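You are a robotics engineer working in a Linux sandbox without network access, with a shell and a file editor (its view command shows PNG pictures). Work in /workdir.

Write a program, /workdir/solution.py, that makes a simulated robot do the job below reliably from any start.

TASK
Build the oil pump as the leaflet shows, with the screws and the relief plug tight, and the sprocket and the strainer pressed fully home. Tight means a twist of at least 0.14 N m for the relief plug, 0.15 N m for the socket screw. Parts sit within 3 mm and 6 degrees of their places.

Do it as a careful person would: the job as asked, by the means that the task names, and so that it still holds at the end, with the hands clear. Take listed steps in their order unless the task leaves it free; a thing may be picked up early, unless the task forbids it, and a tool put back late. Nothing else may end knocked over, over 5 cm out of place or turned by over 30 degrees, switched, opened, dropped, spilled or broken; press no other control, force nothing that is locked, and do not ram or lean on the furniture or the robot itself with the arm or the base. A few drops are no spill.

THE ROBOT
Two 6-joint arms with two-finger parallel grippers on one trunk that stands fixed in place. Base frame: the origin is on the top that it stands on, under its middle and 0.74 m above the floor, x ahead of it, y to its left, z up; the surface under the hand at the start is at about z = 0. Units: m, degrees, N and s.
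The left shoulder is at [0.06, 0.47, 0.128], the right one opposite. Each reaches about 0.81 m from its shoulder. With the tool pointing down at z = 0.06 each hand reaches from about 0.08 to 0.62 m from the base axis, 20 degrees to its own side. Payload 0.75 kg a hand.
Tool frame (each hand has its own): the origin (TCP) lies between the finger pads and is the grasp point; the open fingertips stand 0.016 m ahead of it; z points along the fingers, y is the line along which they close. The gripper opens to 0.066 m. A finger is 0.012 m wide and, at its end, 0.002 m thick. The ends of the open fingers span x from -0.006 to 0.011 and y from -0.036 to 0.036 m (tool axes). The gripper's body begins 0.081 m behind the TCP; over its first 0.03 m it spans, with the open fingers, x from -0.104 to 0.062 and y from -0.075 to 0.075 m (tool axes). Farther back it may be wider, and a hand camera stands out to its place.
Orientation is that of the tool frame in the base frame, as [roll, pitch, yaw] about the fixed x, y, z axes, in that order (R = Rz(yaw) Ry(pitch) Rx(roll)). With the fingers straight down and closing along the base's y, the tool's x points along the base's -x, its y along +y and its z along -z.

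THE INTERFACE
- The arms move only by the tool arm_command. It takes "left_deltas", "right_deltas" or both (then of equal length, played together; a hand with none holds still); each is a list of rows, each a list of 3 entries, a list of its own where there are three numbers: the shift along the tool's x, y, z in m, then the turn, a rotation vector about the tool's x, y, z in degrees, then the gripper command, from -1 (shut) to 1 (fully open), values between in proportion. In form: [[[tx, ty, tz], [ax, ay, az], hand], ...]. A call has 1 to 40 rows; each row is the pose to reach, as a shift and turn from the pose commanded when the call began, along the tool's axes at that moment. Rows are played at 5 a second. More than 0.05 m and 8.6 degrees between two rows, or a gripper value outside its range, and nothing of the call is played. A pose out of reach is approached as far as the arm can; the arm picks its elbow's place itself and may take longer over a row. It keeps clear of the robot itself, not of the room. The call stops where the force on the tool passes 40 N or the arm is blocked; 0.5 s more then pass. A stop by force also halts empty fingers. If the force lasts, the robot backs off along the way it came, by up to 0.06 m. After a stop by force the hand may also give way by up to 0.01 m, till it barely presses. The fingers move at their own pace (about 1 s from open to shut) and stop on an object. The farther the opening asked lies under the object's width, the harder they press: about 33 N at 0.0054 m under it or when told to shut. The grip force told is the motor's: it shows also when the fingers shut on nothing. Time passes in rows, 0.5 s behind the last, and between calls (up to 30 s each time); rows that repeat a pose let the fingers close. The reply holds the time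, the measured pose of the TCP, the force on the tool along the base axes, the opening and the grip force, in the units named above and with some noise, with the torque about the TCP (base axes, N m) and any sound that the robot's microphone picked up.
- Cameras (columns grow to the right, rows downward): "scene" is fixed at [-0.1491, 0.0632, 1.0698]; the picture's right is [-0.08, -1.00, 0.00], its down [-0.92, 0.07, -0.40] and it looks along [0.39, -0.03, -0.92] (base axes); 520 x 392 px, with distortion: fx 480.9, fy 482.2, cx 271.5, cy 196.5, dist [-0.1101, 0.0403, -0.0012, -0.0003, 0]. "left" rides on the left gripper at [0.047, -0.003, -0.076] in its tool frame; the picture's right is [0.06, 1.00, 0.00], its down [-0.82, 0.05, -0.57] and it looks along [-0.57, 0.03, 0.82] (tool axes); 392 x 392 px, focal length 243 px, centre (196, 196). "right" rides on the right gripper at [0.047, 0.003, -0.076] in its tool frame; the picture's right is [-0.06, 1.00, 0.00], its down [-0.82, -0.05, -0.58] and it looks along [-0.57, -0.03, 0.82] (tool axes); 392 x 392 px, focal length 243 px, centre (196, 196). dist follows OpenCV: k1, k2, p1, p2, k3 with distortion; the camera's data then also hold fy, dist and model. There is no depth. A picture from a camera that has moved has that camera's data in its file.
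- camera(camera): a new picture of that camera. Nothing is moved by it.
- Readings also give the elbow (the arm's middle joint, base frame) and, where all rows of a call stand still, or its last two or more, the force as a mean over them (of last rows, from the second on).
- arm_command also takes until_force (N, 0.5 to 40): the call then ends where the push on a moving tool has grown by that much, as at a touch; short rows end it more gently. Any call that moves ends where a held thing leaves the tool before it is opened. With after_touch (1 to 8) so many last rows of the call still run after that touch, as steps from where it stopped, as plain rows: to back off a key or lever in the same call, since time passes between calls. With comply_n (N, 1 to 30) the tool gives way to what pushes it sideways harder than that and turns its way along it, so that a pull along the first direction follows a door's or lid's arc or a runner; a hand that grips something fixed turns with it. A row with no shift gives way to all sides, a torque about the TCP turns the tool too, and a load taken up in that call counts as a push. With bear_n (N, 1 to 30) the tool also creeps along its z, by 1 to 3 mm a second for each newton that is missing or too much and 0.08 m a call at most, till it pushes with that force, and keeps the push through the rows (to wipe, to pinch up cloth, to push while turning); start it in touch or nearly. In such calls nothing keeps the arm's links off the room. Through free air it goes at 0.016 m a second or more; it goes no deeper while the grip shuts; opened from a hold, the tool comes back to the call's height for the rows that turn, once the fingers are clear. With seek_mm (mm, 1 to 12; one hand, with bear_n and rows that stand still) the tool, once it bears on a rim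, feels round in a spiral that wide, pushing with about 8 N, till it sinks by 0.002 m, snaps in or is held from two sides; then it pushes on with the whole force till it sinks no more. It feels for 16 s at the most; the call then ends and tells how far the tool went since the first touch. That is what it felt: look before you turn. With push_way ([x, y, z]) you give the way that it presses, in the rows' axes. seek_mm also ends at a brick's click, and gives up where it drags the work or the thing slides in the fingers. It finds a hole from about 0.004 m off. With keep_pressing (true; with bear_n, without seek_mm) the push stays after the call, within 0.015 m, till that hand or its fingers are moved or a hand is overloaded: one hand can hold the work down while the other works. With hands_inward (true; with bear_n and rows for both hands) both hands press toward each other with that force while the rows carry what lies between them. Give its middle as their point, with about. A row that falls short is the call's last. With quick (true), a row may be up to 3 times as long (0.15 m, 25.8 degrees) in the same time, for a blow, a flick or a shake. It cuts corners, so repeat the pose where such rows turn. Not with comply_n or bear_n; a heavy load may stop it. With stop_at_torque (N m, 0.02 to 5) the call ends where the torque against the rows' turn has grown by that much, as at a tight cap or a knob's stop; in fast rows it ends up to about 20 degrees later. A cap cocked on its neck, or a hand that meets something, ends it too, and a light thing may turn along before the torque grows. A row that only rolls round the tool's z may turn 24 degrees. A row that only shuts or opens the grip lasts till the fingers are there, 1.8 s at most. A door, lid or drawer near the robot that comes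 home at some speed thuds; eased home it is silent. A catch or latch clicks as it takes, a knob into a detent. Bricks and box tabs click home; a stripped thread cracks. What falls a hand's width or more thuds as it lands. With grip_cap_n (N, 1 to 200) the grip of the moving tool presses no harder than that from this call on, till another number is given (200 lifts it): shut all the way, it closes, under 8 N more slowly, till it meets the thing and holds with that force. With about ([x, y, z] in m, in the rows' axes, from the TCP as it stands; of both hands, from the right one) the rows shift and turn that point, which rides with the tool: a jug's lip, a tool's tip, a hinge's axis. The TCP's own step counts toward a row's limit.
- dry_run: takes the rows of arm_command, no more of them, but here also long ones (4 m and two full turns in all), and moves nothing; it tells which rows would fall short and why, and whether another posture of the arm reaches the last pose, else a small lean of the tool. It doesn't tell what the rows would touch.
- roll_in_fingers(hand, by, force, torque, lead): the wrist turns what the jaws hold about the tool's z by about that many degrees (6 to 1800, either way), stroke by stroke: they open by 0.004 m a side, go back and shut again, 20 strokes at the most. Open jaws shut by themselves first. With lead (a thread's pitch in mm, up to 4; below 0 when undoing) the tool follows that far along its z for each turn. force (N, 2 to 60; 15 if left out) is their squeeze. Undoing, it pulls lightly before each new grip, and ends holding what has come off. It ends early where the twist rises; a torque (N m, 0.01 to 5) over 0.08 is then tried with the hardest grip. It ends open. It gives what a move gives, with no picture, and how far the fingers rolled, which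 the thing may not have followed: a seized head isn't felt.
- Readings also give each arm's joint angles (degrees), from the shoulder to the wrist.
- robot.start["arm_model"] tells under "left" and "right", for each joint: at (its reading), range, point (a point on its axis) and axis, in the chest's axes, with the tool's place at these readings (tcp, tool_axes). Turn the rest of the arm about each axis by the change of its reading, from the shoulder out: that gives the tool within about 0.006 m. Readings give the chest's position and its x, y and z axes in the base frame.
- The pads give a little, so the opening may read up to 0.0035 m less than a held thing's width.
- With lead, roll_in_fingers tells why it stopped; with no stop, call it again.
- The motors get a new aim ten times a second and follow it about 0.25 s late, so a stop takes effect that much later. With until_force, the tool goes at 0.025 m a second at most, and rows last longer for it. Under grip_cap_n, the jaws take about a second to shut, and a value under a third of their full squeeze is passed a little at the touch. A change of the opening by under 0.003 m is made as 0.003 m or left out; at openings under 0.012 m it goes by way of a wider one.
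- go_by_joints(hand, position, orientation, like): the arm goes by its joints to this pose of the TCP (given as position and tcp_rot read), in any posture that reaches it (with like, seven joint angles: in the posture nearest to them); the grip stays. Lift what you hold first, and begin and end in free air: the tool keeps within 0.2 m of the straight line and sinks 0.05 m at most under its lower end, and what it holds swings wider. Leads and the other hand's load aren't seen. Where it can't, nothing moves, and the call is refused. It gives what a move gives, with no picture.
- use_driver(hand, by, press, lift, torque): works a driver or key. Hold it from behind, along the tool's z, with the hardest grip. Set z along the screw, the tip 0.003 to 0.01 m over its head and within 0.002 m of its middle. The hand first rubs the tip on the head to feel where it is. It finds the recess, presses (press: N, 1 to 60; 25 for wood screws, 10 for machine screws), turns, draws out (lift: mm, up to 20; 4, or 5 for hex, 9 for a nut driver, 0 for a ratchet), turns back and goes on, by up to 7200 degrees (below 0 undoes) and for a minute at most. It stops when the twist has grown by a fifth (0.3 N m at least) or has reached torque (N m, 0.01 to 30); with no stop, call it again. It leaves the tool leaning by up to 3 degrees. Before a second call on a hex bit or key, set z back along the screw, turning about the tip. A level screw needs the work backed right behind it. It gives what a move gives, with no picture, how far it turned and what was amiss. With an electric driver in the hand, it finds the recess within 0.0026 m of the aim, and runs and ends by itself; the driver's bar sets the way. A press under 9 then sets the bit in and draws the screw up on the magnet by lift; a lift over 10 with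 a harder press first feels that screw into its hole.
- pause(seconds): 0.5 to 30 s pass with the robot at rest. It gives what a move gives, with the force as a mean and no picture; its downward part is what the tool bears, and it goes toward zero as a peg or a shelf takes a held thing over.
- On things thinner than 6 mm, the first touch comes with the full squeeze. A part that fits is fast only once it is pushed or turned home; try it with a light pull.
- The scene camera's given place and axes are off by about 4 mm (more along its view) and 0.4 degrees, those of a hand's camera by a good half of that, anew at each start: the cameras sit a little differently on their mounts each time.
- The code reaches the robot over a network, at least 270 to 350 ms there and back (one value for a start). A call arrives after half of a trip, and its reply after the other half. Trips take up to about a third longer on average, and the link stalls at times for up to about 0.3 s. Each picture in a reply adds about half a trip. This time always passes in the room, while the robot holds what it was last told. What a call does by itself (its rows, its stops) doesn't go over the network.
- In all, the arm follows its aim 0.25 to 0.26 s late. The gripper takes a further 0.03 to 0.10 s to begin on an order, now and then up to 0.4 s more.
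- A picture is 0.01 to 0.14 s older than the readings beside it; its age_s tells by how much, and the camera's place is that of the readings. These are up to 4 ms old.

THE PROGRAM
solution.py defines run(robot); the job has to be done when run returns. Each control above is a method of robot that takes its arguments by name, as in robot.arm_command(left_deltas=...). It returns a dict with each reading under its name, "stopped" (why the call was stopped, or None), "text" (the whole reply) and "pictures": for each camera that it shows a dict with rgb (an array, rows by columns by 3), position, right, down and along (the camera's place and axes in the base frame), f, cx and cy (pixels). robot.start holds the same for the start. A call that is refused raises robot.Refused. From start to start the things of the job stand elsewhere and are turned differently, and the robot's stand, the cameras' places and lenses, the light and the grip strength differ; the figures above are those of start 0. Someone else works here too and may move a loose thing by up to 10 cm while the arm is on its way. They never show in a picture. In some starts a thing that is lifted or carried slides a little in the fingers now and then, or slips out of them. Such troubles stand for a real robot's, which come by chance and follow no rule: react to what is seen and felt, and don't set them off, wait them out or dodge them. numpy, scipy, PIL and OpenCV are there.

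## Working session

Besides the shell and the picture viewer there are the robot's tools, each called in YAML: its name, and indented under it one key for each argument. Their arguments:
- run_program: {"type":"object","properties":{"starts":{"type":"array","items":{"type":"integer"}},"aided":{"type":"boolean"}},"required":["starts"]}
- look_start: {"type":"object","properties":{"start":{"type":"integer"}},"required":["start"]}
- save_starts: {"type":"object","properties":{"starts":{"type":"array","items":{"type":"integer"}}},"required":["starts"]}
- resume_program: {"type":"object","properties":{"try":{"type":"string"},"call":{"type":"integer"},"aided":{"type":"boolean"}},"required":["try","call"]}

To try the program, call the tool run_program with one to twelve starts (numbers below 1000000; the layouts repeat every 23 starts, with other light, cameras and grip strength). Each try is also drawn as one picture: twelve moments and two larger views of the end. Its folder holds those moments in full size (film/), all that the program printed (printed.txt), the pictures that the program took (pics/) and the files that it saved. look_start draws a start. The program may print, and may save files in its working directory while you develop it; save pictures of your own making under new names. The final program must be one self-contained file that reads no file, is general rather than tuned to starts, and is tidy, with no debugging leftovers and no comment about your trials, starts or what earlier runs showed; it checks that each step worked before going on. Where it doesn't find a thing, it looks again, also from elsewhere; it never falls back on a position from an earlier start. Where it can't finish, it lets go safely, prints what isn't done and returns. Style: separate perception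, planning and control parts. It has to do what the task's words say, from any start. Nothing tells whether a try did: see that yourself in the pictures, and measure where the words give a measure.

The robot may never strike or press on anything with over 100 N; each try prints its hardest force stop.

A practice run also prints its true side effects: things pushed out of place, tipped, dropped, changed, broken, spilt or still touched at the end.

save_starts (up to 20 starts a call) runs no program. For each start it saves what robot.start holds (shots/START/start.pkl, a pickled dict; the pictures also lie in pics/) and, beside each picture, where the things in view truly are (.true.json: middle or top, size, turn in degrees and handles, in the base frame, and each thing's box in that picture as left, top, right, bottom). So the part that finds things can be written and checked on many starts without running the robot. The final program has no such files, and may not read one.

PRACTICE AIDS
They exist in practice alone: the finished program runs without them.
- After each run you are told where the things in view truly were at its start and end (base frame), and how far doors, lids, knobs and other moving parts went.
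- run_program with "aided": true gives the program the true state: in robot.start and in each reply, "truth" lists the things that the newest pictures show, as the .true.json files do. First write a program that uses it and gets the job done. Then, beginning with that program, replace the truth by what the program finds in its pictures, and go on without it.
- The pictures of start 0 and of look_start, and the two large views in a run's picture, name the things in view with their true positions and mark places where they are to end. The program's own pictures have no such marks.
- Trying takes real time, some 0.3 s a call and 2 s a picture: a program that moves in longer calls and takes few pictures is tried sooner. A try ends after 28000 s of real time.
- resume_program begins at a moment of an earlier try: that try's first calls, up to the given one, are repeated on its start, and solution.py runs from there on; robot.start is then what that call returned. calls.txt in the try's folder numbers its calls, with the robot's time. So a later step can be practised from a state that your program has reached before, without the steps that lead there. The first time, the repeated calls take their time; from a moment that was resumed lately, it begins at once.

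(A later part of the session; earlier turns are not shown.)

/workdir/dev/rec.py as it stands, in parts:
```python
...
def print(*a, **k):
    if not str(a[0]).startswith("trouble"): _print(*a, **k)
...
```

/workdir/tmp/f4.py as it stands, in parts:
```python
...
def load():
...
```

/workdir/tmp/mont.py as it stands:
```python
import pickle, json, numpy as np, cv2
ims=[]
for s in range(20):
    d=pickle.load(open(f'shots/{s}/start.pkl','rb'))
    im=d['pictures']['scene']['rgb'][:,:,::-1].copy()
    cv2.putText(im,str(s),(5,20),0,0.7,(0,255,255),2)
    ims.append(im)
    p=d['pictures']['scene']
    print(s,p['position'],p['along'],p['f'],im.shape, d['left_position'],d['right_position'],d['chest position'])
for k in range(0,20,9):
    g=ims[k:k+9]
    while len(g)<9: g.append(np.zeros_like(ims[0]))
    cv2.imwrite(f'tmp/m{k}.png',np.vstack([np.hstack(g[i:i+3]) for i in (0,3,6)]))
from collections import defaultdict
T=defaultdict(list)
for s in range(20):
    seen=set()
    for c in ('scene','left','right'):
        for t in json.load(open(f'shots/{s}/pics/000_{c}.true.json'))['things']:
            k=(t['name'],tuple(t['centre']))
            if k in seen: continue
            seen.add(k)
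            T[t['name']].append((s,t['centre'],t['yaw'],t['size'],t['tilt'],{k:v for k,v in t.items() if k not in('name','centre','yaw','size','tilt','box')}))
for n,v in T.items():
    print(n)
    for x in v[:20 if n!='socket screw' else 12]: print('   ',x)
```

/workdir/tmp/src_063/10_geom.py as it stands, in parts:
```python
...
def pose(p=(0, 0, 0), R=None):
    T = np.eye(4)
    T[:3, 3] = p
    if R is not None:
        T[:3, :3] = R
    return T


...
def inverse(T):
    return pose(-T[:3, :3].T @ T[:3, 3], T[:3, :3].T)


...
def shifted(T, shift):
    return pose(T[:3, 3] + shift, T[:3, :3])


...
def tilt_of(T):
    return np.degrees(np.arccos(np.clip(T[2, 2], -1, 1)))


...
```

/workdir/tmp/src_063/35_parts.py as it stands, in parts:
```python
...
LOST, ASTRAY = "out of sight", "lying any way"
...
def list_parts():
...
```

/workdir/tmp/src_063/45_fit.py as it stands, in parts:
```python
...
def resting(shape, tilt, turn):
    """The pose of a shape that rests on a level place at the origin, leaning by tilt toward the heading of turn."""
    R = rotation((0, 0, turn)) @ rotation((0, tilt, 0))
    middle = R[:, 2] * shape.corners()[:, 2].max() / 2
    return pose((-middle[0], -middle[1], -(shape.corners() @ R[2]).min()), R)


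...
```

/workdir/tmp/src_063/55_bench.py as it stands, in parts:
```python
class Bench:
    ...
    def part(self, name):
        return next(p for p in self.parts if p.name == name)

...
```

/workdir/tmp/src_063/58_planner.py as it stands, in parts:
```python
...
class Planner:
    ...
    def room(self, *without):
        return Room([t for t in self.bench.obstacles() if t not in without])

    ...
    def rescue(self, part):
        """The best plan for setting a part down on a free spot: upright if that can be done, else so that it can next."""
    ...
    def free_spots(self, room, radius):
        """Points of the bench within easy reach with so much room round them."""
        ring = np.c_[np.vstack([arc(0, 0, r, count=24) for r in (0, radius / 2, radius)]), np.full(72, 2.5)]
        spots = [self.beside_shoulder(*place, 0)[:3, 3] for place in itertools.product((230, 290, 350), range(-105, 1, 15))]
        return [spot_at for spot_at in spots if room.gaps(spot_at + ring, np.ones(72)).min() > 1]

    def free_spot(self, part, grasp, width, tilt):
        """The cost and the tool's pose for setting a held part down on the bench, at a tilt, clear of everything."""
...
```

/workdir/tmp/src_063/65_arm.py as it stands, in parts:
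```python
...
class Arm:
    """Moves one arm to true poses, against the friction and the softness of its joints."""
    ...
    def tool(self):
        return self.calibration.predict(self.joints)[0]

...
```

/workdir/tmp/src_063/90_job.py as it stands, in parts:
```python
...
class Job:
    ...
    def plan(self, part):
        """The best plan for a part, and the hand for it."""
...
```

View /workdir/tmp/m116.png

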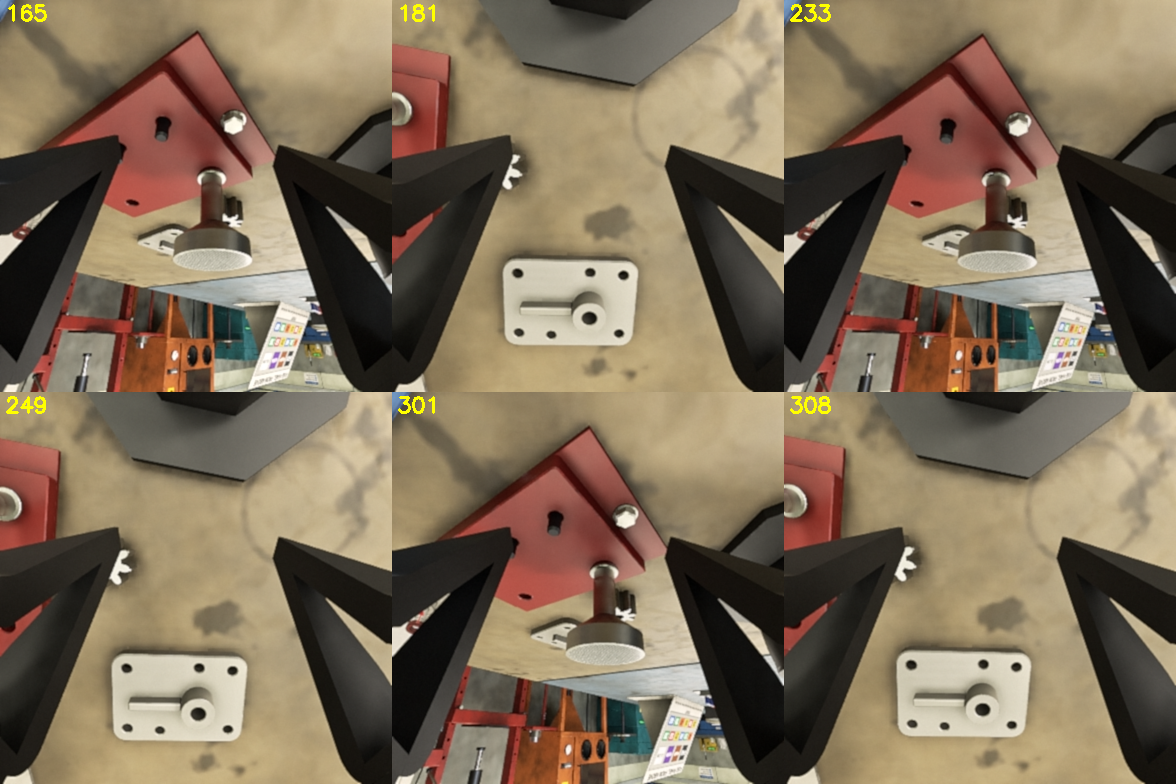

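View /workdir/runs/063_start117/film.png

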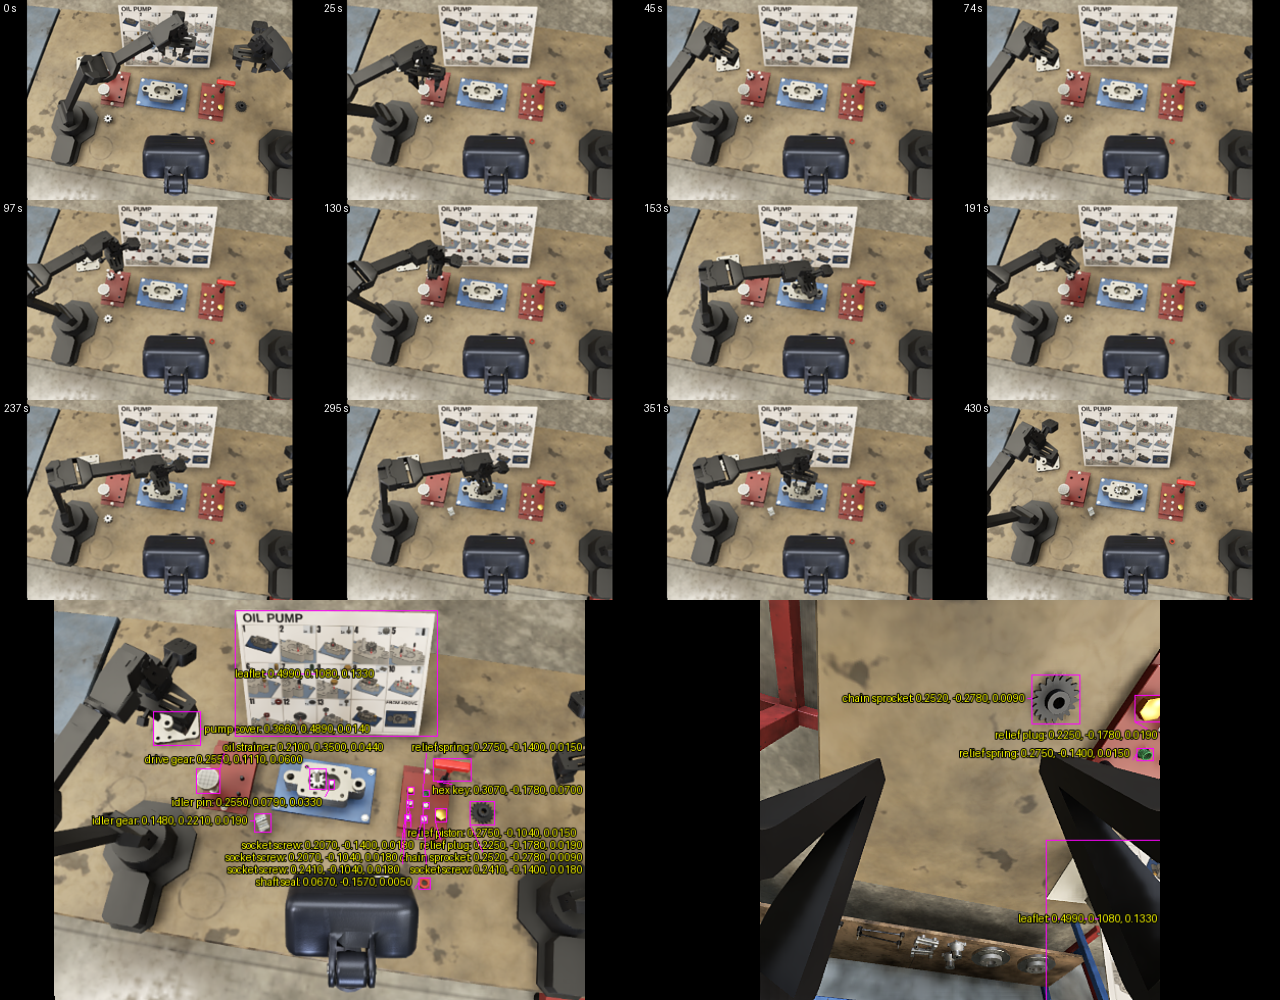

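```bash
cd /workdir; cat dev/e9.py; ls runs/063_start117/pics | grep png | tr '\n' ' '; sed -n 100,190p runs/063_start117/calls.txt | awk '{printf "%s:%s:%s ", $1,$2,substr($4,1,3)}'; sed -n 1,200p src/20_shape.py
```

```text
def experiment(robot):
    job = restore(robot, '/workdir/runs/057_start88/cp_03.pkl'); h = job.hands[0]; part = job.bench.part('idler pin')
    job.active = h; part.pose, part.where = job.bench.place_of(part, part.home), PLACED; h.arm.asked_opening = h.arm.opening
    print(job.persist(job.fit, part))
000_left.png 000_right.png 000_scene.png 006_scene.png 010_left.png 012_left.png 015_left.png 018_left.png 020_left.png 023_left.png 028_right.png 031_right.png 033_right.png 036_right.png 039_right.png 041_right.png 045_left.png 048_left.png 062_left.png 065_left.png 069_left.png 072_left.png 074_left.png 077_left.png 087_left.png 090_left.png 098_left.png 101_left.png 111_left.png 113_left.png 124_left.png 126_left.png 136_left.png 147_left.png 153_left.png 156_left.png 172_left.png 174_left.png 176_left.png 179_left.png 183_left.png 186_left.png 188_left.png 190_left.png 195_left.png 197_left.png 200_left.png 202_left.png 206_left.png 209_left.png 211_left.png 213_left.png 218_left.png 220_left.png 222_left.png 225_left.png 100:210.1:cam 101:212.0:arm 102:213.7:arm 103:215.5:arm 104:217.4:arm 105:219.1:arm 106:220.7:arm 107:222.9:arm 108:224.8:arm 109:225.1:cam 110:227.0:arm 111:228.7:arm 112:230.5:arm 113:232.6:arm 114:234.6:arm 115:235.7:arm 116:237.1:arm 117:240.0:arm 118:240.3:cam 119:242.3:arm 120:242.7:dry 121:243.1:dry 122:243.4:dry 123:246.9:arm 124:247.2:cam 125:250.6:arm 126:251.0:cam 127:252.8:arm 128:254.9:arm 129:256.5:arm 130:258.0:arm 131:259.1:go_ 132:261.5:arm 133:264.0:arm 134:269.0:arm 135:270.1:go_ 136:271.2:go_ 137:272.6:arm 138:275.3:arm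 139:278.2:arm 140:278.6:cam 141:285.4:arm 142:285.7:cam 143:290.9:arm 144:291.2:cam 145:294.9:arm 146:295.3:cam 147:302.1:go_ 148:306.2:arm 149:308.8:arm 150:309.1:cam 151:315.3:arm 152:315.6:cam 153:320.8:arm 154:321.1:cam 155:324.8:arm 156:325.2:cam 157:332.2:go_ 158:336.3:arm 159:338.9:arm 160:339.2:cam 161:345.6:arm 162:345.9:cam 163:351.1:arm 164:351.4:cam 165:355.1:arm 166:355.5:cam 167:362.8:go_ 168:366.9:arm 169:369.5:arm 170:369.8:cam 171:376.3:arm 172:376.6:cam 173:381.8:arm 174:382.1:cam 175:385.9:arm 176:386.2:cam 177:393.2:go_ 178:397.3:arm 179:399.9:arm 180:400.2:cam 181:406.4:arm 182:406.7:cam 183:411.8:arm 184:412.2:cam 185:415.8:arm 186:416.2:cam 187:422.6:go_ 188:426.6:arm 189:430.1:arm # ---------------------------------------------------------------------------------------------------------
# Shapes: what a thing hides, and which of its edges show in which colour channel
# ---------------------------------------------------------------------------------------------------------

BRIGHT, BLUE, RED, GREEN, ANY = range(5)
NEAR_SIDE, ALL_ROUND, FAR_SIDE = -1, 0, 1


class Shape:
    """A rigid thing as convex solids, edge samples and upright cylinder walls, in its own frame.

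    An edge sample has a point, a tangent, an outward direction, a colour channel, a sign that is +1 where
    the channel is higher on the inner side, and the side of the thing, as seen, on which it shows.
    """

    def __init__(self):
        self.solids = []
        self.samples = np.zeros((0, 12))
        self.walls = []
        self.plain = 0

    def painted(self):
        """Notes that the solids so far are of one plain colour."""
        self.plain = len(self.solids)
        return self

    def hull(self, points):
        points = np.asarray(points, float)
        planes = np.unique(ConvexHull(points).equations.round(4), axis=0)
        self.solids.append((points, planes))
        return self

    def prism(self, outline, z0, z1):
        return self.hull([(x, y, z) for x, y in outline for z in (z0, z1)])

    def cylinder(self, x, y, r, z0, z1):
        return self.prism(arc(x, y, r, count=17), z0, z1)

    def turned(self, *profile):
        """A round solid about the z axis, from radii and heights."""
        count = 17 if max(profile)[0] < 10 else 33
        return self.hull([(x, y, z) for r, z in profile for x, y in arc(0, 0, r, count=count)])

    def edge(self, outline, z, channel, sign, spacing=2.0, count=None, shows=ALL_ROUND):
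        """Samples a level edge whose inner side lies to the left."""
        outline = np.asarray(outline, float)
        steps = np.diff(outline, axis=0)
        along = np.r_[0, np.cumsum(np.linalg.norm(steps, axis=1))]
        count = count or max(2, int(along[-1] / spacing))
        s = (np.arange(count) + 0.5) / count * along[-1]
        points = np.c_[np.interp(s, along, outline[:, 0]), np.interp(s, along, outline[:, 1]), np.full(count, z)]
        tangent = np.c_[unit(steps[np.searchsorted(along, s) - 1]), np.zeros(count)]
        rows = np.c_[points, tangent, np.cross(tangent, UP), np.tile((channel, sign, shows), (count, 1))]
        self.samples = np.vstack([self.samples, rows])
        return self

    def line(self, a, b, outward, channel, sign, count):
        """Samples a straight edge that runs in any direction."""
        a, b = np.asarray(a, float), np.asarray(b, float)
        points = a + (np.arange(count)[:, None] + 0.5) / count * (b - a)
        rest = np.tile([*unit(b - a), *outward, channel, sign, 0], (count, 1))
        self.samples = np.vstack([self.samples, np.c_[points, rest]])
        return self

    def ring(self, x, y, r, z, channel, sign, count=24, shows=ALL_ROUND):
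        return self.edge(arc(x, y, r, count=3 * count + 1), z, channel, sign, count=count, shows=shows)

    def hole(self, x, y, r, z, count=20):
        return self.ring(x, y, r, z, BRIGHT, -1, count)

    def wall(self, x, y, r, z0, z1, channel, sign):
        self.walls.append((x, y, r, z0, z1, channel, sign))
        return self

    def above(self, level):
        """What shows of the shape where it stands in a hole up to a level."""
        s = Shape()
        s.solids = [(np.maximum(points, (-np.inf, -np.inf, level)), planes) for points, planes in self.solids]
        return s

    def corners(self):
        return np.vstack([points for points, _ in self.solids])

    def edges_from(self, eye):
        """All edge samples, with the outlines that the round walls have from this point of view."""
        rows = [self.samples]
        for x, y, r, z0, z1, channel, sign in self.walls:
            to_eye = eye[:2] - (x, y)
            bearing = np.degrees(np.arctan2(to_eye[1], to_eye[0]))
            spread = np.degrees(np.arccos(min(r / max(np.linalg.norm(to_eye), 1e-6), 1.0)))
            for side in (-1, 1):
                out = heading(bearing + side * spread)
                for z in np.linspace(z0, z1, max(3, int((z1 - z0) / 1.2))):
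                    rows.append([[x + r * out[0], y + r * out[1], z, *UP, *out, channel, sign, 0]])
        return np.vstack(rows)

    def hides(self, eye, points):
        """Which of the points lie behind or inside the thing, all in its own frame."""
        hidden = np.zeros(len(points), bool)
        rays = points - eye
        for _, planes in self.solids:
            height = planes[:, :3] @ eye + planes[:, 3]
            rate = rays @ planes[:, :3].T
            rate[np.abs(rate) < 1e-9] = 1e-9
            crossing = -height / rate
            enter = np.where(rate < 0, crossing, 0.0).max(axis=1)
            leave = np.where(rate > 0, crossing, 1.0).min(axis=1)
            hidden |= np.maximum(enter, 0.0) < np.minimum(leave, 1.0) - 1e-4
        return hidden


class Outline(Shape):
    """A shape's outline from any side, as edges of one channel and sign."""

    SPACING = 1.6

    def __init__(self, shape, channel, sign):
        super().__init__()
        self.solids, self.kind = shape.solids, (channel, sign, ALL_ROUND)

    def rim(self, points, eye):
        """Edge samples round one convex solid."""
        rays, middle = points - eye, points.mean(0)
        ahead, *across = np.linalg.svd([middle - eye])[2]
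        flat = np.float32(rays @ np.transpose(across) / (rays @ ahead)[:, None])
        ring = points[cv2.convexHull(flat, returnPoints=False).ravel()]
        steps = np.roll(ring, -1, axis=0) - ring
        outward = np.cross(steps, unit(ring - eye))
        outward *= np.sign((outward * (ring - middle)).sum(1))[:, None]
        along = np.r_[0, np.cumsum(np.linalg.norm(outward, axis=1))]
        index, fraction = np.divmod(np.interp(np.arange(0.5, along[-1], self.SPACING), along, np.arange(len(along))), 1)
        k = index.astype(int)
        kinds = np.tile(self.kind, (len(k), 1))
        return np.c_[ring[k] + steps[k] * fraction[:, None], unit(steps[k]), unit(outward[k]), kinds]

    def edges_from(self, eye):
        rims = np.vstack([self.rim(points, eye) for points, _ in self.solids])
        beyond = eye + 3 * (rims[:, :3] + 0.8 * rims[:, 6:9] - eye)
        return rims[~self.hides(eye, beyond)]


class Room:
    """Things as convex solids in the base frame, filled in under what overhangs."""

    def __init__(self, things):
        self.planes, lows, highs = [], [], []
        for thing in things:
            for points, _ in thing.shape.solids:
                points = apply(thing.pose, points)
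                points, planes = Shape().hull(np.vstack([points, points * (1, 1, 0) - UP])).solids[0]
                self.planes.append(planes[planes[:, 2] > -0.99])
                lows.append(points.min(0))
                highs.append(points.max(0))
        self.lows, self.highs = np.array(lows), np.array(highs)

    def onto_tops(self, places):
        """Points of the bench, raised onto what stands there."""
        places = places.copy()
        for planes in self.planes:
            tops = planes[planes[:, 2] > 0.1]
            raised = np.c_[places[:, :2], (-(places[:, :2] @ tops[:, :2].T + tops[:, 3]) / tops[:, 2]).min(1)]
            over = ((raised @ planes[:, :3].T + planes[:, 3]).max(1) < 0.01) & (raised[:, 2] > places[:, 2])
            places[over] = raised[over]
        return places

    def gaps(self, points, margins, floor=0.0):
        """The gap to the bench and to each solid that is near, in multiples of the points' margins."""
        gaps, reach = [((points[:, 2] - floor) / margins).min()], 2 * margins[:, None]
        low, high = points - reach, points + reach
        for k in np.flatnonzero(((self.highs > low.min(0)) & (self.lows < high.max(0))).all(1)):
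            near = ((self.highs[k] > low) & (self.lows[k] < high)).all(1)
            if near.any():
                planes = self.planes[k]
                gaps.append(((points[near] @ planes[:, :3].T + planes[:, 3]).max(1) / margins[near]).min())
        return np.array(gaps)
```

```bash
cd /workdir; cat dev/lib.py; ls runs/062_start101/; nproc; sed -n 1,174p src/30_things.py
```

```text
import sys, pickle, glob, time, json, os; sys.path.insert(0,'/workdir/dev')
from mont import *
log=lambda *a:0
for f in sorted(glob.glob('/workdir/src/*.py')): exec(compile(open(f).read(),f,'exec'))
np.set_printoptions(precision=2,suppress=True,linewidth=190)
from scipy.spatial.transform import Rotation as Rot
def told_tool(r,side): return pose(np.array(r[side+'_position'])*1000,Rot.from_euler('xyz',r[side+'_tcp_rot'],degrees=True).as_matrix())
def overlay(view,camera,things,blockers=(),scale=2,mask=True):
    im=cv2.resize(view.rgb.clip(0,255).astype(np.uint8),None,fx=scale,fy=scale,interpolation=cv2.INTER_CUBIC)
    if mask:
        cs,_=cv2.findContours(cv2.resize(view.free,None,fx=scale,fy=scale,interpolation=0),cv2.RETR_LIST,cv2.CHAIN_APPROX_SIMPLE); cv2.drawContours(im,cs,-1,(0,200,255),1)
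    for t,e in zip(things,visible_edges(view,camera,things,blockers)):
        if not len(e): continue
        px,nr=view.place_edges(e,inverse(camera)@t.pose); off,c=view.find_edges(e,px,nr,2)
        for p,g in zip(px,(c>7)&(np.abs(off)<0.8)):
            cv2.circle(im,tuple(int(v) for v in ((p+0.5)*scale-0.5)*16),14,(0,255,0) if g else (255,0,255),-1,cv2.LINE_AA,4)
    return im
calls.txt
cp_01.pkl
cp_02.pkl
cp_03.pkl
cp_04.pkl
cp_05.pkl
cp_06.pkl
cp_07.pkl
cp_08.pkl
cp_09.pkl
cp_10.pkl
cp_11.pkl
cp_12.pkl
cp_13.pkl
cp_14.pkl
cp_15.pkl
cp_16.pkl
cp_17.pkl
cp_18.pkl
cp_19.pkl
cp_20.pkl
cp_21.pkl
cp_22.pkl
cp_23.pkl
cp_24.pkl
film
film.png
log.pkl
log.txt
lu.pkl
pics
printed.txt
rec.pkl
solution.py
2
# ---------------------------------------------------------------------------------------------------------
# The things of the job, each in its own frame: origin under its middle, z up
# ---------------------------------------------------------------------------------------------------------

PLATE_TOP, BODY_TOP, POCKET_FLOOR, COLLAR_TOP, TRAY_TOP = 8.0, 51.5, 27.0, 63.5, 14.7
SHAFT_AT, IDLER_AT, STRAINER_AT, RELIEF_AT = (0, 16), (0, -16), (0, 78), (0, -78)
DOWELS_AT = [(-31, 16), (31, -16)]
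SCREWS_AT = [(29, 45), (-29, -45), (-29, 45), (29, -45)]


def body_shape():
    """The pump body on its blue plate."""
    s = Shape().prism(rectangle(70, 115), 0, PLATE_TOP).painted().prism(rectangle(42, 58, 12.3), PLATE_TOP, POCKET_FLOOR)
    s.edge(rectangle(69.8, 114.7), 0, BLUE, 1, 3.0).edge(rectangle(69.8, 114.7), PLATE_TOP, BLUE, 1, 3.0, shows=FAR_SIDE)
    for x in (-58, 58):
        for y in (-103, 103):
            s.cylinder(x, y, 7.2, PLATE_TOP, 15.5).ring(x, y, 8.3, 9.0, BLUE, -1, 16)
    flank = np.vstack([[(19, -58)], arc(29.7, -45.7, 12.3, 270, 360), arc(29.7, 45.7, 12.3, 0, 90), [(19, 58)]])
    lobe = np.vstack([[(16, 58)], arc(0, 78, 16, 0, 180), [(-16, 58)]])
    for side in (1, -1):
        s.prism(flank * side, PLATE_TOP, BODY_TOP - 1).prism(rectangle(19, 11, y=47) * side, PLATE_TOP, BODY_TOP - 1)
        s.prism(lobe * side, PLATE_TOP, BODY_TOP).edge(lobe * side, PLATE_TOP, BLUE, -1, 3.0)
        s.edge(flank * side, BODY_TOP, BRIGHT, 1).edge(flank * side, PLATE_TOP, BLUE, -1, 3.0)
        s.edge(arc(*SHAFT_AT, 19.9, -25, 205) * side, BODY_TOP, BRIGHT, -1)
    for x, y in SCREWS_AT + DOWELS_AT:
        s.hole(x, y, 4.05, BODY_TOP, 16)
    s.edge(lobe, BODY_TOP, BRIGHT, 1).hole(*STRAINER_AT, 8.45, BODY_TOP, 24)
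    s.cylinder(*RELIEF_AT, 15, BODY_TOP, COLLAR_TOP).ring(*RELIEF_AT, 15.1, COLLAR_TOP, BRIGHT, 1, 30)
    return s


def tray_shape(half_width):
    s = Shape().prism(rectangle(90, half_width), 0, 3.6).prism(rectangle(70, half_width), 0, TRAY_TOP).painted()
    s.edge(rectangle(90, half_width), 0, RED, 1, 2.5)
    for side in (1, -1):
        end = np.array([(72, -half_width), (90, -half_width), (90, half_width), (72, half_width)])
        s.edge(end * side, 3.6, RED, 1, 2.5, shows=FAR_SIDE)
        s.edge(np.array([(67, half_width), (-67, half_width)]) * side, TRAY_TOP, RED, 1, 2.5, shows=FAR_SIDE)
        s.cylinder(80 * side, 0, 7.2, 0, 11).ring(80 * side, 0, 8.3, 4.6, RED, -1)
    return s


def rod_shape(length):
    s = Shape().turned((5, 0), (6, 1), (6, length - 1.2), (4.8, length))
    return s.ring(0, 0, 5.95, length - 1.4, BRIGHT, 1).ring(0, 0, 5.9, 0.7, ANY, 0)


def with_teeth(shape, z):
    outline = toothed(9, [(11.95, 2.8), (15.5, 2.7), (18.3, 1.4)])
    return shape.cylinder(0, 0, 17, z, z + 24).edge(outline, z + 23.8, BRIGHT, 1, count=135)


def pin_shape():
    return rod_shape(37).wall(0, 0, 5.9, 3, 35, ANY, 0)


def drive_gear_shape():
    return with_teeth(rod_shape(92).wall(0, 0, 5.9, 50, 88, ANY, 0), 13)


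def idler_gear_shape():
    return with_teeth(Shape(), 0).hole(0, 0, 5.95, 23.6)


def dowel_shape():
    s = Shape().turned((3, 0), (4, 1.1), (4, 22.9), (3, 24)).wall(0, 0, 3.9, 3, 22, ANY, 0)
    return s.ring(0, 0, 3.6, 22.9, ANY, 0, 16, shows=FAR_SIDE).ring(0, 0, 3.9, 0.7, ANY, 0, 16)


def piston_shape():
    s = Shape().cylinder(0, 0, 7, 0, 22).ring(0, 0, 7.1, 21.3, BRIGHT, 1).ring(0, 0, 7, 0.5, ANY, 0)
    return s.ring(0, 0, 7, 5.2, ANY, 0).ring(0, 0, 7, 7.3, ANY, 0)


def spring_shape():
    return Shape().cylinder(0, 0, 6, 0, 21).ring(0, 0, 5.9, 20.5, GREEN, 1, shows=FAR_SIDE).wall(0, 0, 6.1, 12, 20, GREEN, 1)


def plug_shape():
    head = arc(0, 0, 13.8, count=7)
    s = Shape().cylinder(0, 0, 7, 0, 6).ring(0, 0, 7, 0.3, ANY, 0)
    return s.prism(head, 6, 19).edge(head, 18.9, BRIGHT, 1, count=48)


def cover_shape():
    rib = np.array([(-3.1, 2), (-3.1, -41), (3.1, -41), (3.1, 2)])
    s = Shape().prism(rectangle(42, 58, 12), 0, 9.2).edge(rectangle(41.9, 57.6, 11.9), 9.2, BRIGHT, 1, count=150)
    for x, y in SCREWS_AT:
        s.hole(x, y, 4.5, 9.2, 16)
    for x, y in DOWELS_AT:
        s.hole(x, y, 4.3, 9.2, 16)
    s.cylinder(*SHAFT_AT, 13.6, 9.2, 26.7).ring(*SHAFT_AT, 13.6, 26.6, BRIGHT, 1, 30).hole(*SHAFT_AT, 6.2, 26.6)
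    return s.prism(rib, 9.2, 18.3).edge(rib, 18.3, BRIGHT, 1, count=30).edge(rib, 9.2, BRIGHT, -1, count=30)


def screw_shape():
    s = Shape().turned((3.2, 0), (3.9, 0.8), (3.9, 20)).turned((6.5, 20), (6.5, 27.4), (5.9, 28))
    return s.ring(0, 0, 3.9, 0.7, ANY, 0, 16).ring(0, 0, 6.5, 27.5, BRIGHT, 1).hole(0, 0, 3.1, 27.5, 12)


def seal_shape():
    return Shape().cylinder(0, 0, 12, 0, 9).ring(0, 0, 12.3, 6.5, RED, 1, 30).ring(0, 0, 5.9, 6.5, RED, -1)


def sprocket_shape():
    s, teeth = Shape().cylinder(0, 0, 24, 0, 6), toothed(18, [(23.3, 3.1), (25.6, 2.1), (27.4, 0.9)])
    s.edge(teeth, 5.7, ANY, 0, count=108, shows=FAR_SIDE).edge(teeth, 0.3, ANY, 0, count=108, shows=NEAR_SIDE)
    return s.cylinder(0, 0, 12.8, 6, 18).ring(0, 0, 12.8, 17.6, BRIGHT, 1, shows=NEAR_SIDE).hole(0, 0, 6.05, 17.6)


def strainer_shape():
    s = Shape().turned((7, 0), (8, 1), (8, 58)).turned((11, 14), (11, 16)).turned((8, 56), (25, 68), (25, 80))
    s.wall(0, 0, 7.9, 22, 54, ANY, 0).ring(0, 0, 11, 15.6, BRIGHT, 1)
    return s.ring(0, 0, 25.1, 80, BRIGHT, 1, 48).ring(0, 0, 25, 67.8, ANY, 0, 48)


def key_shape():
    return Shape().cylinder(0, 0, 5, 0, 106).prism(rectangle(9, 40), 104, 125)


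def leaflet_shape():
    """The leaflet on its stand, from the middle of its lower edge, leaning back along x."""
    s = Shape().hull([(x, y, z) for x, z in ((0, 0), (147, 266), (195, 0)) for y in (-210, 210)])
    for side in (1, -1):
        s.line((0, 210 * side, 0), (147, 210 * side, 266), (0, side, 0), BRIGHT, 1, 40)
    s.line((0, -210, 0), (0, 210, 0), (-1, 0, 0), BRIGHT, 1, 60)
    return s.line((147, -210, 266), (147, 210, 266), unit(np.array([147, 0, 266])), BRIGHT, 1, 40)


def trunk_shape(shoulders):
    """The robot's mast and the feet of its arms, with the room that the robot keeps round them."""
    s = Shape().cylinder(0, 0, 55, 0, 80).cylinder(0, 0, 35, 0, 900)
    for x, y, _ in shoulders:
        s.cylinder(x, y, 100, 0, 12).cylinder(x, y, 97, 0, 195)
    return s


FINGER_SECTIONS = np.array([(16, 3.5, 0, 2.2), (14, 7.8, 0.2, 3.6), (-18, 15, 3.4, 17), (-46, 27, 6.5, 24),
                            (-56, 28, 7, 29), (-81, 24, 7, 29)])
FINGERTIP = np.array([0.0, 0.0, 16.0])
GRIPPER_BOXES = [((-22, -78, -115), (22, 78, -81)), ((-120, -22, -150), (-60, 22, -100)),
                 ((38, -14, -90), (62, 14, -70)), ((-35, -35, -230), (35, 35, -120))]


def gripper_points(opening):
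    """Points all over the fingers and the gripper's body, in the tool's frame."""
    depths = np.r_[16, 14:-82:-6]
    half, inner, outer = (np.interp(-depths, -FINGER_SECTIONS[:, 0], FINGER_SECTIONS[:, k]) for k in (1, 2, 3))
    fingers = [np.c_[half * across, side * (opening / 2 + face), depths]
               for across in (-1, -0.5, 0, 0.5, 1) for face in (inner, outer) for side in (1, -1)]
    return np.vstack(fingers + [box_surface(low, high, 14) for low, high in GRIPPER_BOXES])


def fingers_shape(opening):
    """The fingers in the tool's frame."""
    s = Shape()
    for side in (1, -1):
        for first, last in ((0, 2), (2, 3), (3, 5)):
            s.hull([(x, side * (opening / 2 + y), z) for z, half, inner, outer in FINGER_SECTIONS[first:last + 1]
                    for x in (-half, half) for y in (inner, outer)])
    return s


def finger_edges(opening):
    """The edges of the fingers that the hand's camera sees."""
    s = Shape()
    for side in (1, -1):
        for a, b, outward, count in (((7.73, 3.44, 14), (14.31, 16.93, -18), (1, 0, 0.3), 40),
                                     ((-3.13, 0.26, 14), (-20.89, 5.19, -35), (0, -side, 0), 50),
                                     ((2.2, 0.08, 16.23), (-2.2, 0.08, 16.23), (0, -side, 0), 8)):
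            s.line(*(np.array([a, b]) + (0, opening / 2, 0)) * (1, side, 1), outward, BRIGHT, -1, count)
    return s
```

```bash
cd /workdir && cat > dev/off.py <<'E'
"""Offline job from a checkpoint, with dry_run always agreeing."""
exec(open('/workdir/dev/lib.py').read())
class _U(pickle.Unpickler):
    def find_class(s,m,n): return globals()[n] if n in globals() and isinstance(globals()[n],type) and not m.startswith('numpy') else super().find_class(m,n)
def offline(path):
    job=_U(open(path,'rb')).load()[0]; fresh={p.name:p for p in list_parts()}
    for p in job.bench.parts: p.__dict__.update({k:v for k,v in fresh[p.name].__dict__.items() if k not in ('pose','information','where','failed_holds')})
    return job
Arm.admits=lambda s,tool,opening: np.linalg.norm(((tool[:3,3]-s.chain.points[1])*(1,1,0)))>135
E
cat > tmp/pl.py <<'E'
exec(open('/workdir/dev/off.py').read())
job=offline('runs/062_start101/cp_05.pkl'); b=job.bench; part=b.part('idler gear'); pl=job.hands[0].planner
print('body',b.body.pose[:2,3])
o=b.body.pose[:3,3]-(255,95,0)
for turn in range(0,180,20):
    part.pose=shifted(resting(part.shape,90,turn),o+(148,221,0)); part.where=ASTRAY; t=time.time()
    picks=sorted(pl.picks(part)); plan=pl.rescue(part)
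    print(turn,'picks',[(round(p.cost,1),p.width,round(tilt_of(p.hold))) for p in picks],'plan',round(plan.cost,1),plan.tilt,round(time.time()-t,1))
    if picks: print('    spots',len(pl.free_spots(pl.room(part),35+20)),[round(pl.free_spot(part,inverse(p.hold),p.width,g)[0],1) for p in picks[:3] for g in (0,180,90)])
E
python tmp/pl.py
```

```text
body [249.04  97.76]
0 picks [(np.float64(0.3), np.float64(24.0), 90), (np.float64(0.3), 36, 89), (np.float64(0.4), 36, 102), (np.float64(0.4), 36, 89), (np.float64(0.4), 36, 76), (np.float64(0.4), 36, 76), (np.float64(0.5), 36, 102), (np.float64(0.6), 36, 115), (np.float64(0.7), 36, 63), (np.float64(0.8), 36, 63), (np.float64(0.8), 36, 115), (np.float64(1.0), 36, 50), (np.float64(1.2), 36, 50), (np.float64(1.2), 36, 128), (np.float64(1.3), 36, 128), (np.float64(2.0), 36, 37), (np.float64(8.8), 36, 141)] plan 2.5 180 2.3
    spots 6 [inf, inf, np.float64(1.4), inf, inf, np.float64(1.4), inf, inf, np.float64(1.3)]
20 picks [(np.float64(0.3), np.float64(24.0), 90), (np.float64(0.3), 36, 89), (np.float64(0.3), 36, 89), (np.float64(0.4), 36, 102), (np.float64(0.4), 36, 76), (np.float64(0.5), 36, 102), (np.float64(0.5), 36, 76), (np.float64(0.6), 36, 115), (np.float64(0.6), 36, 63), (np.float64(0.7), 36, 115), (np.float64(0.8), 36, 63), (np.float64(1.0), 36, 50), (np.float64(1.3), 36, 50), (np.float64(1.8), 36, 37), (np.float64(5.4), 36, 128), (np.float64(5.6), 36, 128)] plan 2.5 180 2.2
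    spots 6 [inf, inf, np.float64(1.4), inf, inf, np.float64(1.3), inf, inf, np.float64(1.4)]
40 picks [(np.float64(0.3), np.float64(24.0), 90), (np.float64(0.3), 36, 89), (np.float64(0.4), 36, 76), (np.float64(0.4), 36, 89), (np.float64(0.4), 36, 102), (np.float64(0.4), 36, 102), (np.float64(0.6), 36, 76), (np.float64(0.6), 36, 63), (np.float64(0.8), 36, 115), (np.float64(0.9), 36, 63), (np.float64(1.0), 36, 50), (np.float64(1.3), 36, 50), (np.float64(1.3), 36, 128), (np.float64(1.6), 36, 115), (np.float64(1.9), 36, 128), (np.float64(4.8), 36, 37)] plan 2.5 180 2.1
    spots 6 [inf, inf, np.float64(1.4), inf, inf, np.float64(1.3), inf, inf, np.float64(1.3)]
60 picks [(np.float64(0.3), np.float64(24.0), 90), (np.float64(0.3), 36, 89), (np.float64(0.4), 36, 76), (np.float64(0.5), 36, 102), (np.float64(0.5), 36, 89), (np.float64(0.6), 36, 102), (np.float64(0.6), 36, 63), (np.float64(0.7), 36, 76), (np.float64(1.0), 36, 63), (np.float64(1.4), 36, 50), (np.float64(1.5), 36, 50), (np.float64(2.5), 36, 115), (np.float64(7.7), 36, 128)] plan 2.9 180 1.9
    spots 6 [inf, inf, np.float64(1.4), inf, inf, np.float64(1.3), inf, inf, np.float64(1.3)]
80 picks [(np.float64(0.3), 36, 89), (np.float64(0.3), np.float64(24.0), 90), (np.float64(0.4), 36, 76), (np.float64(0.6), 36, 63), (np.float64(0.6), 36, 89), (np.float64(0.7), 36, 102), (np.float64(0.8), 36, 76), (np.float64(0.9), 36, 102), (np.float64(1.0), 36, 50), (np.float64(3.6), 36, 115), (np.float64(11.7), 36, 128)] plan 2.5 180 1.6
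    spots 6 [inf, inf, np.float64(1.3), inf, inf, np.float64(1.4), inf, inf, np.float64(1.3)]
100 picks [(np.float64(0.3), 36, 89), (np.float64(0.3), np.float64(24.0), 90), (np.float64(0.4), 36, 76), (np.float64(0.8), 36, 63), (np.float64(0.9), 36, 102), (np.float64(2.9), 36, 50)] plan 4.4 180 1.2
    spots 6 [inf, inf, np.float64(1.3), inf, inf, np.float64(1.4), inf, inf, np.float64(1.3)]
120 picks [(np.float64(0.3), 36, 89), (np.float64(0.3), np.float64(24.0), 90), (np.float64(0.9), 36, 102), (np.float64(2.5), 36, 76), (np.float64(4.1), 36, 63), (np.float64(5.4), 36, 115)] plan 13.6 90 2.5
    spots 6 [inf, inf, np.float64(1.3), inf, inf, np.float64(1.4), inf, inf, np.float64(1.3)]
140 picks [(np.float64(0.3), 36, 89), (np.float64(0.3), np.float64(24.0), 90), (np.float64(0.6), 36, 89), (np.float64(0.7), 36, 102), (np.float64(0.8), 36, 76), (np.float64(0.9), 36, 102), (np.float64(3.4), 36, 115), (np.float64(3.4), 36, 115), (np.float64(6.2), 36, 128), (np.float64(6.3), 36, 76), (np.float64(6.3), 36, 128)] plan 7.7 0 1.6
    spots 6 [inf, inf, np.float64(1.3), inf, inf, np.float64(1.4), inf, inf, np.float64(1.4)]
160 picks [(np.float64(0.3), np.float64(24.0), 90), (np.float64(0.3), 36, 89), (np.float64(0.4), 36, 76), (np.float64(0.5), 36, 102), (np.float64(0.5), 36, 89), (np.float64(0.5), 36, 102), (np.float64(0.7), 36, 76), (np.float64(1.4), 36, 63), (np.float64(1.7), 36, 63), (np.float64(2.4), 36, 115), (np.float64(2.4), 36, 115), (np.float64(2.8), 36, 128), (np.float64(3.0), 36, 141), (np.float64(3.0), 36, 128)] plan 4.3 0 1.9
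    spots 6 [inf, inf, np.float64(1.4), inf, inf, np.float64(1.3), inf, inf, np.float64(1.3)]
```

```bash
cd /workdir && python - <<'E'
import cv2,numpy as np,json
ims=[]
for n in (172,174,176,179):
    im=cv2.imread(f'runs/063_start117/pics/{n}_left.png'); cv2.putText(im,str(n),(5,20),0,0.7,(0,255,255),2); ims.append(im)
cv2.imwrite('tmp/m117.png',np.hstack(ims))
E
```

```text
(no output)
```

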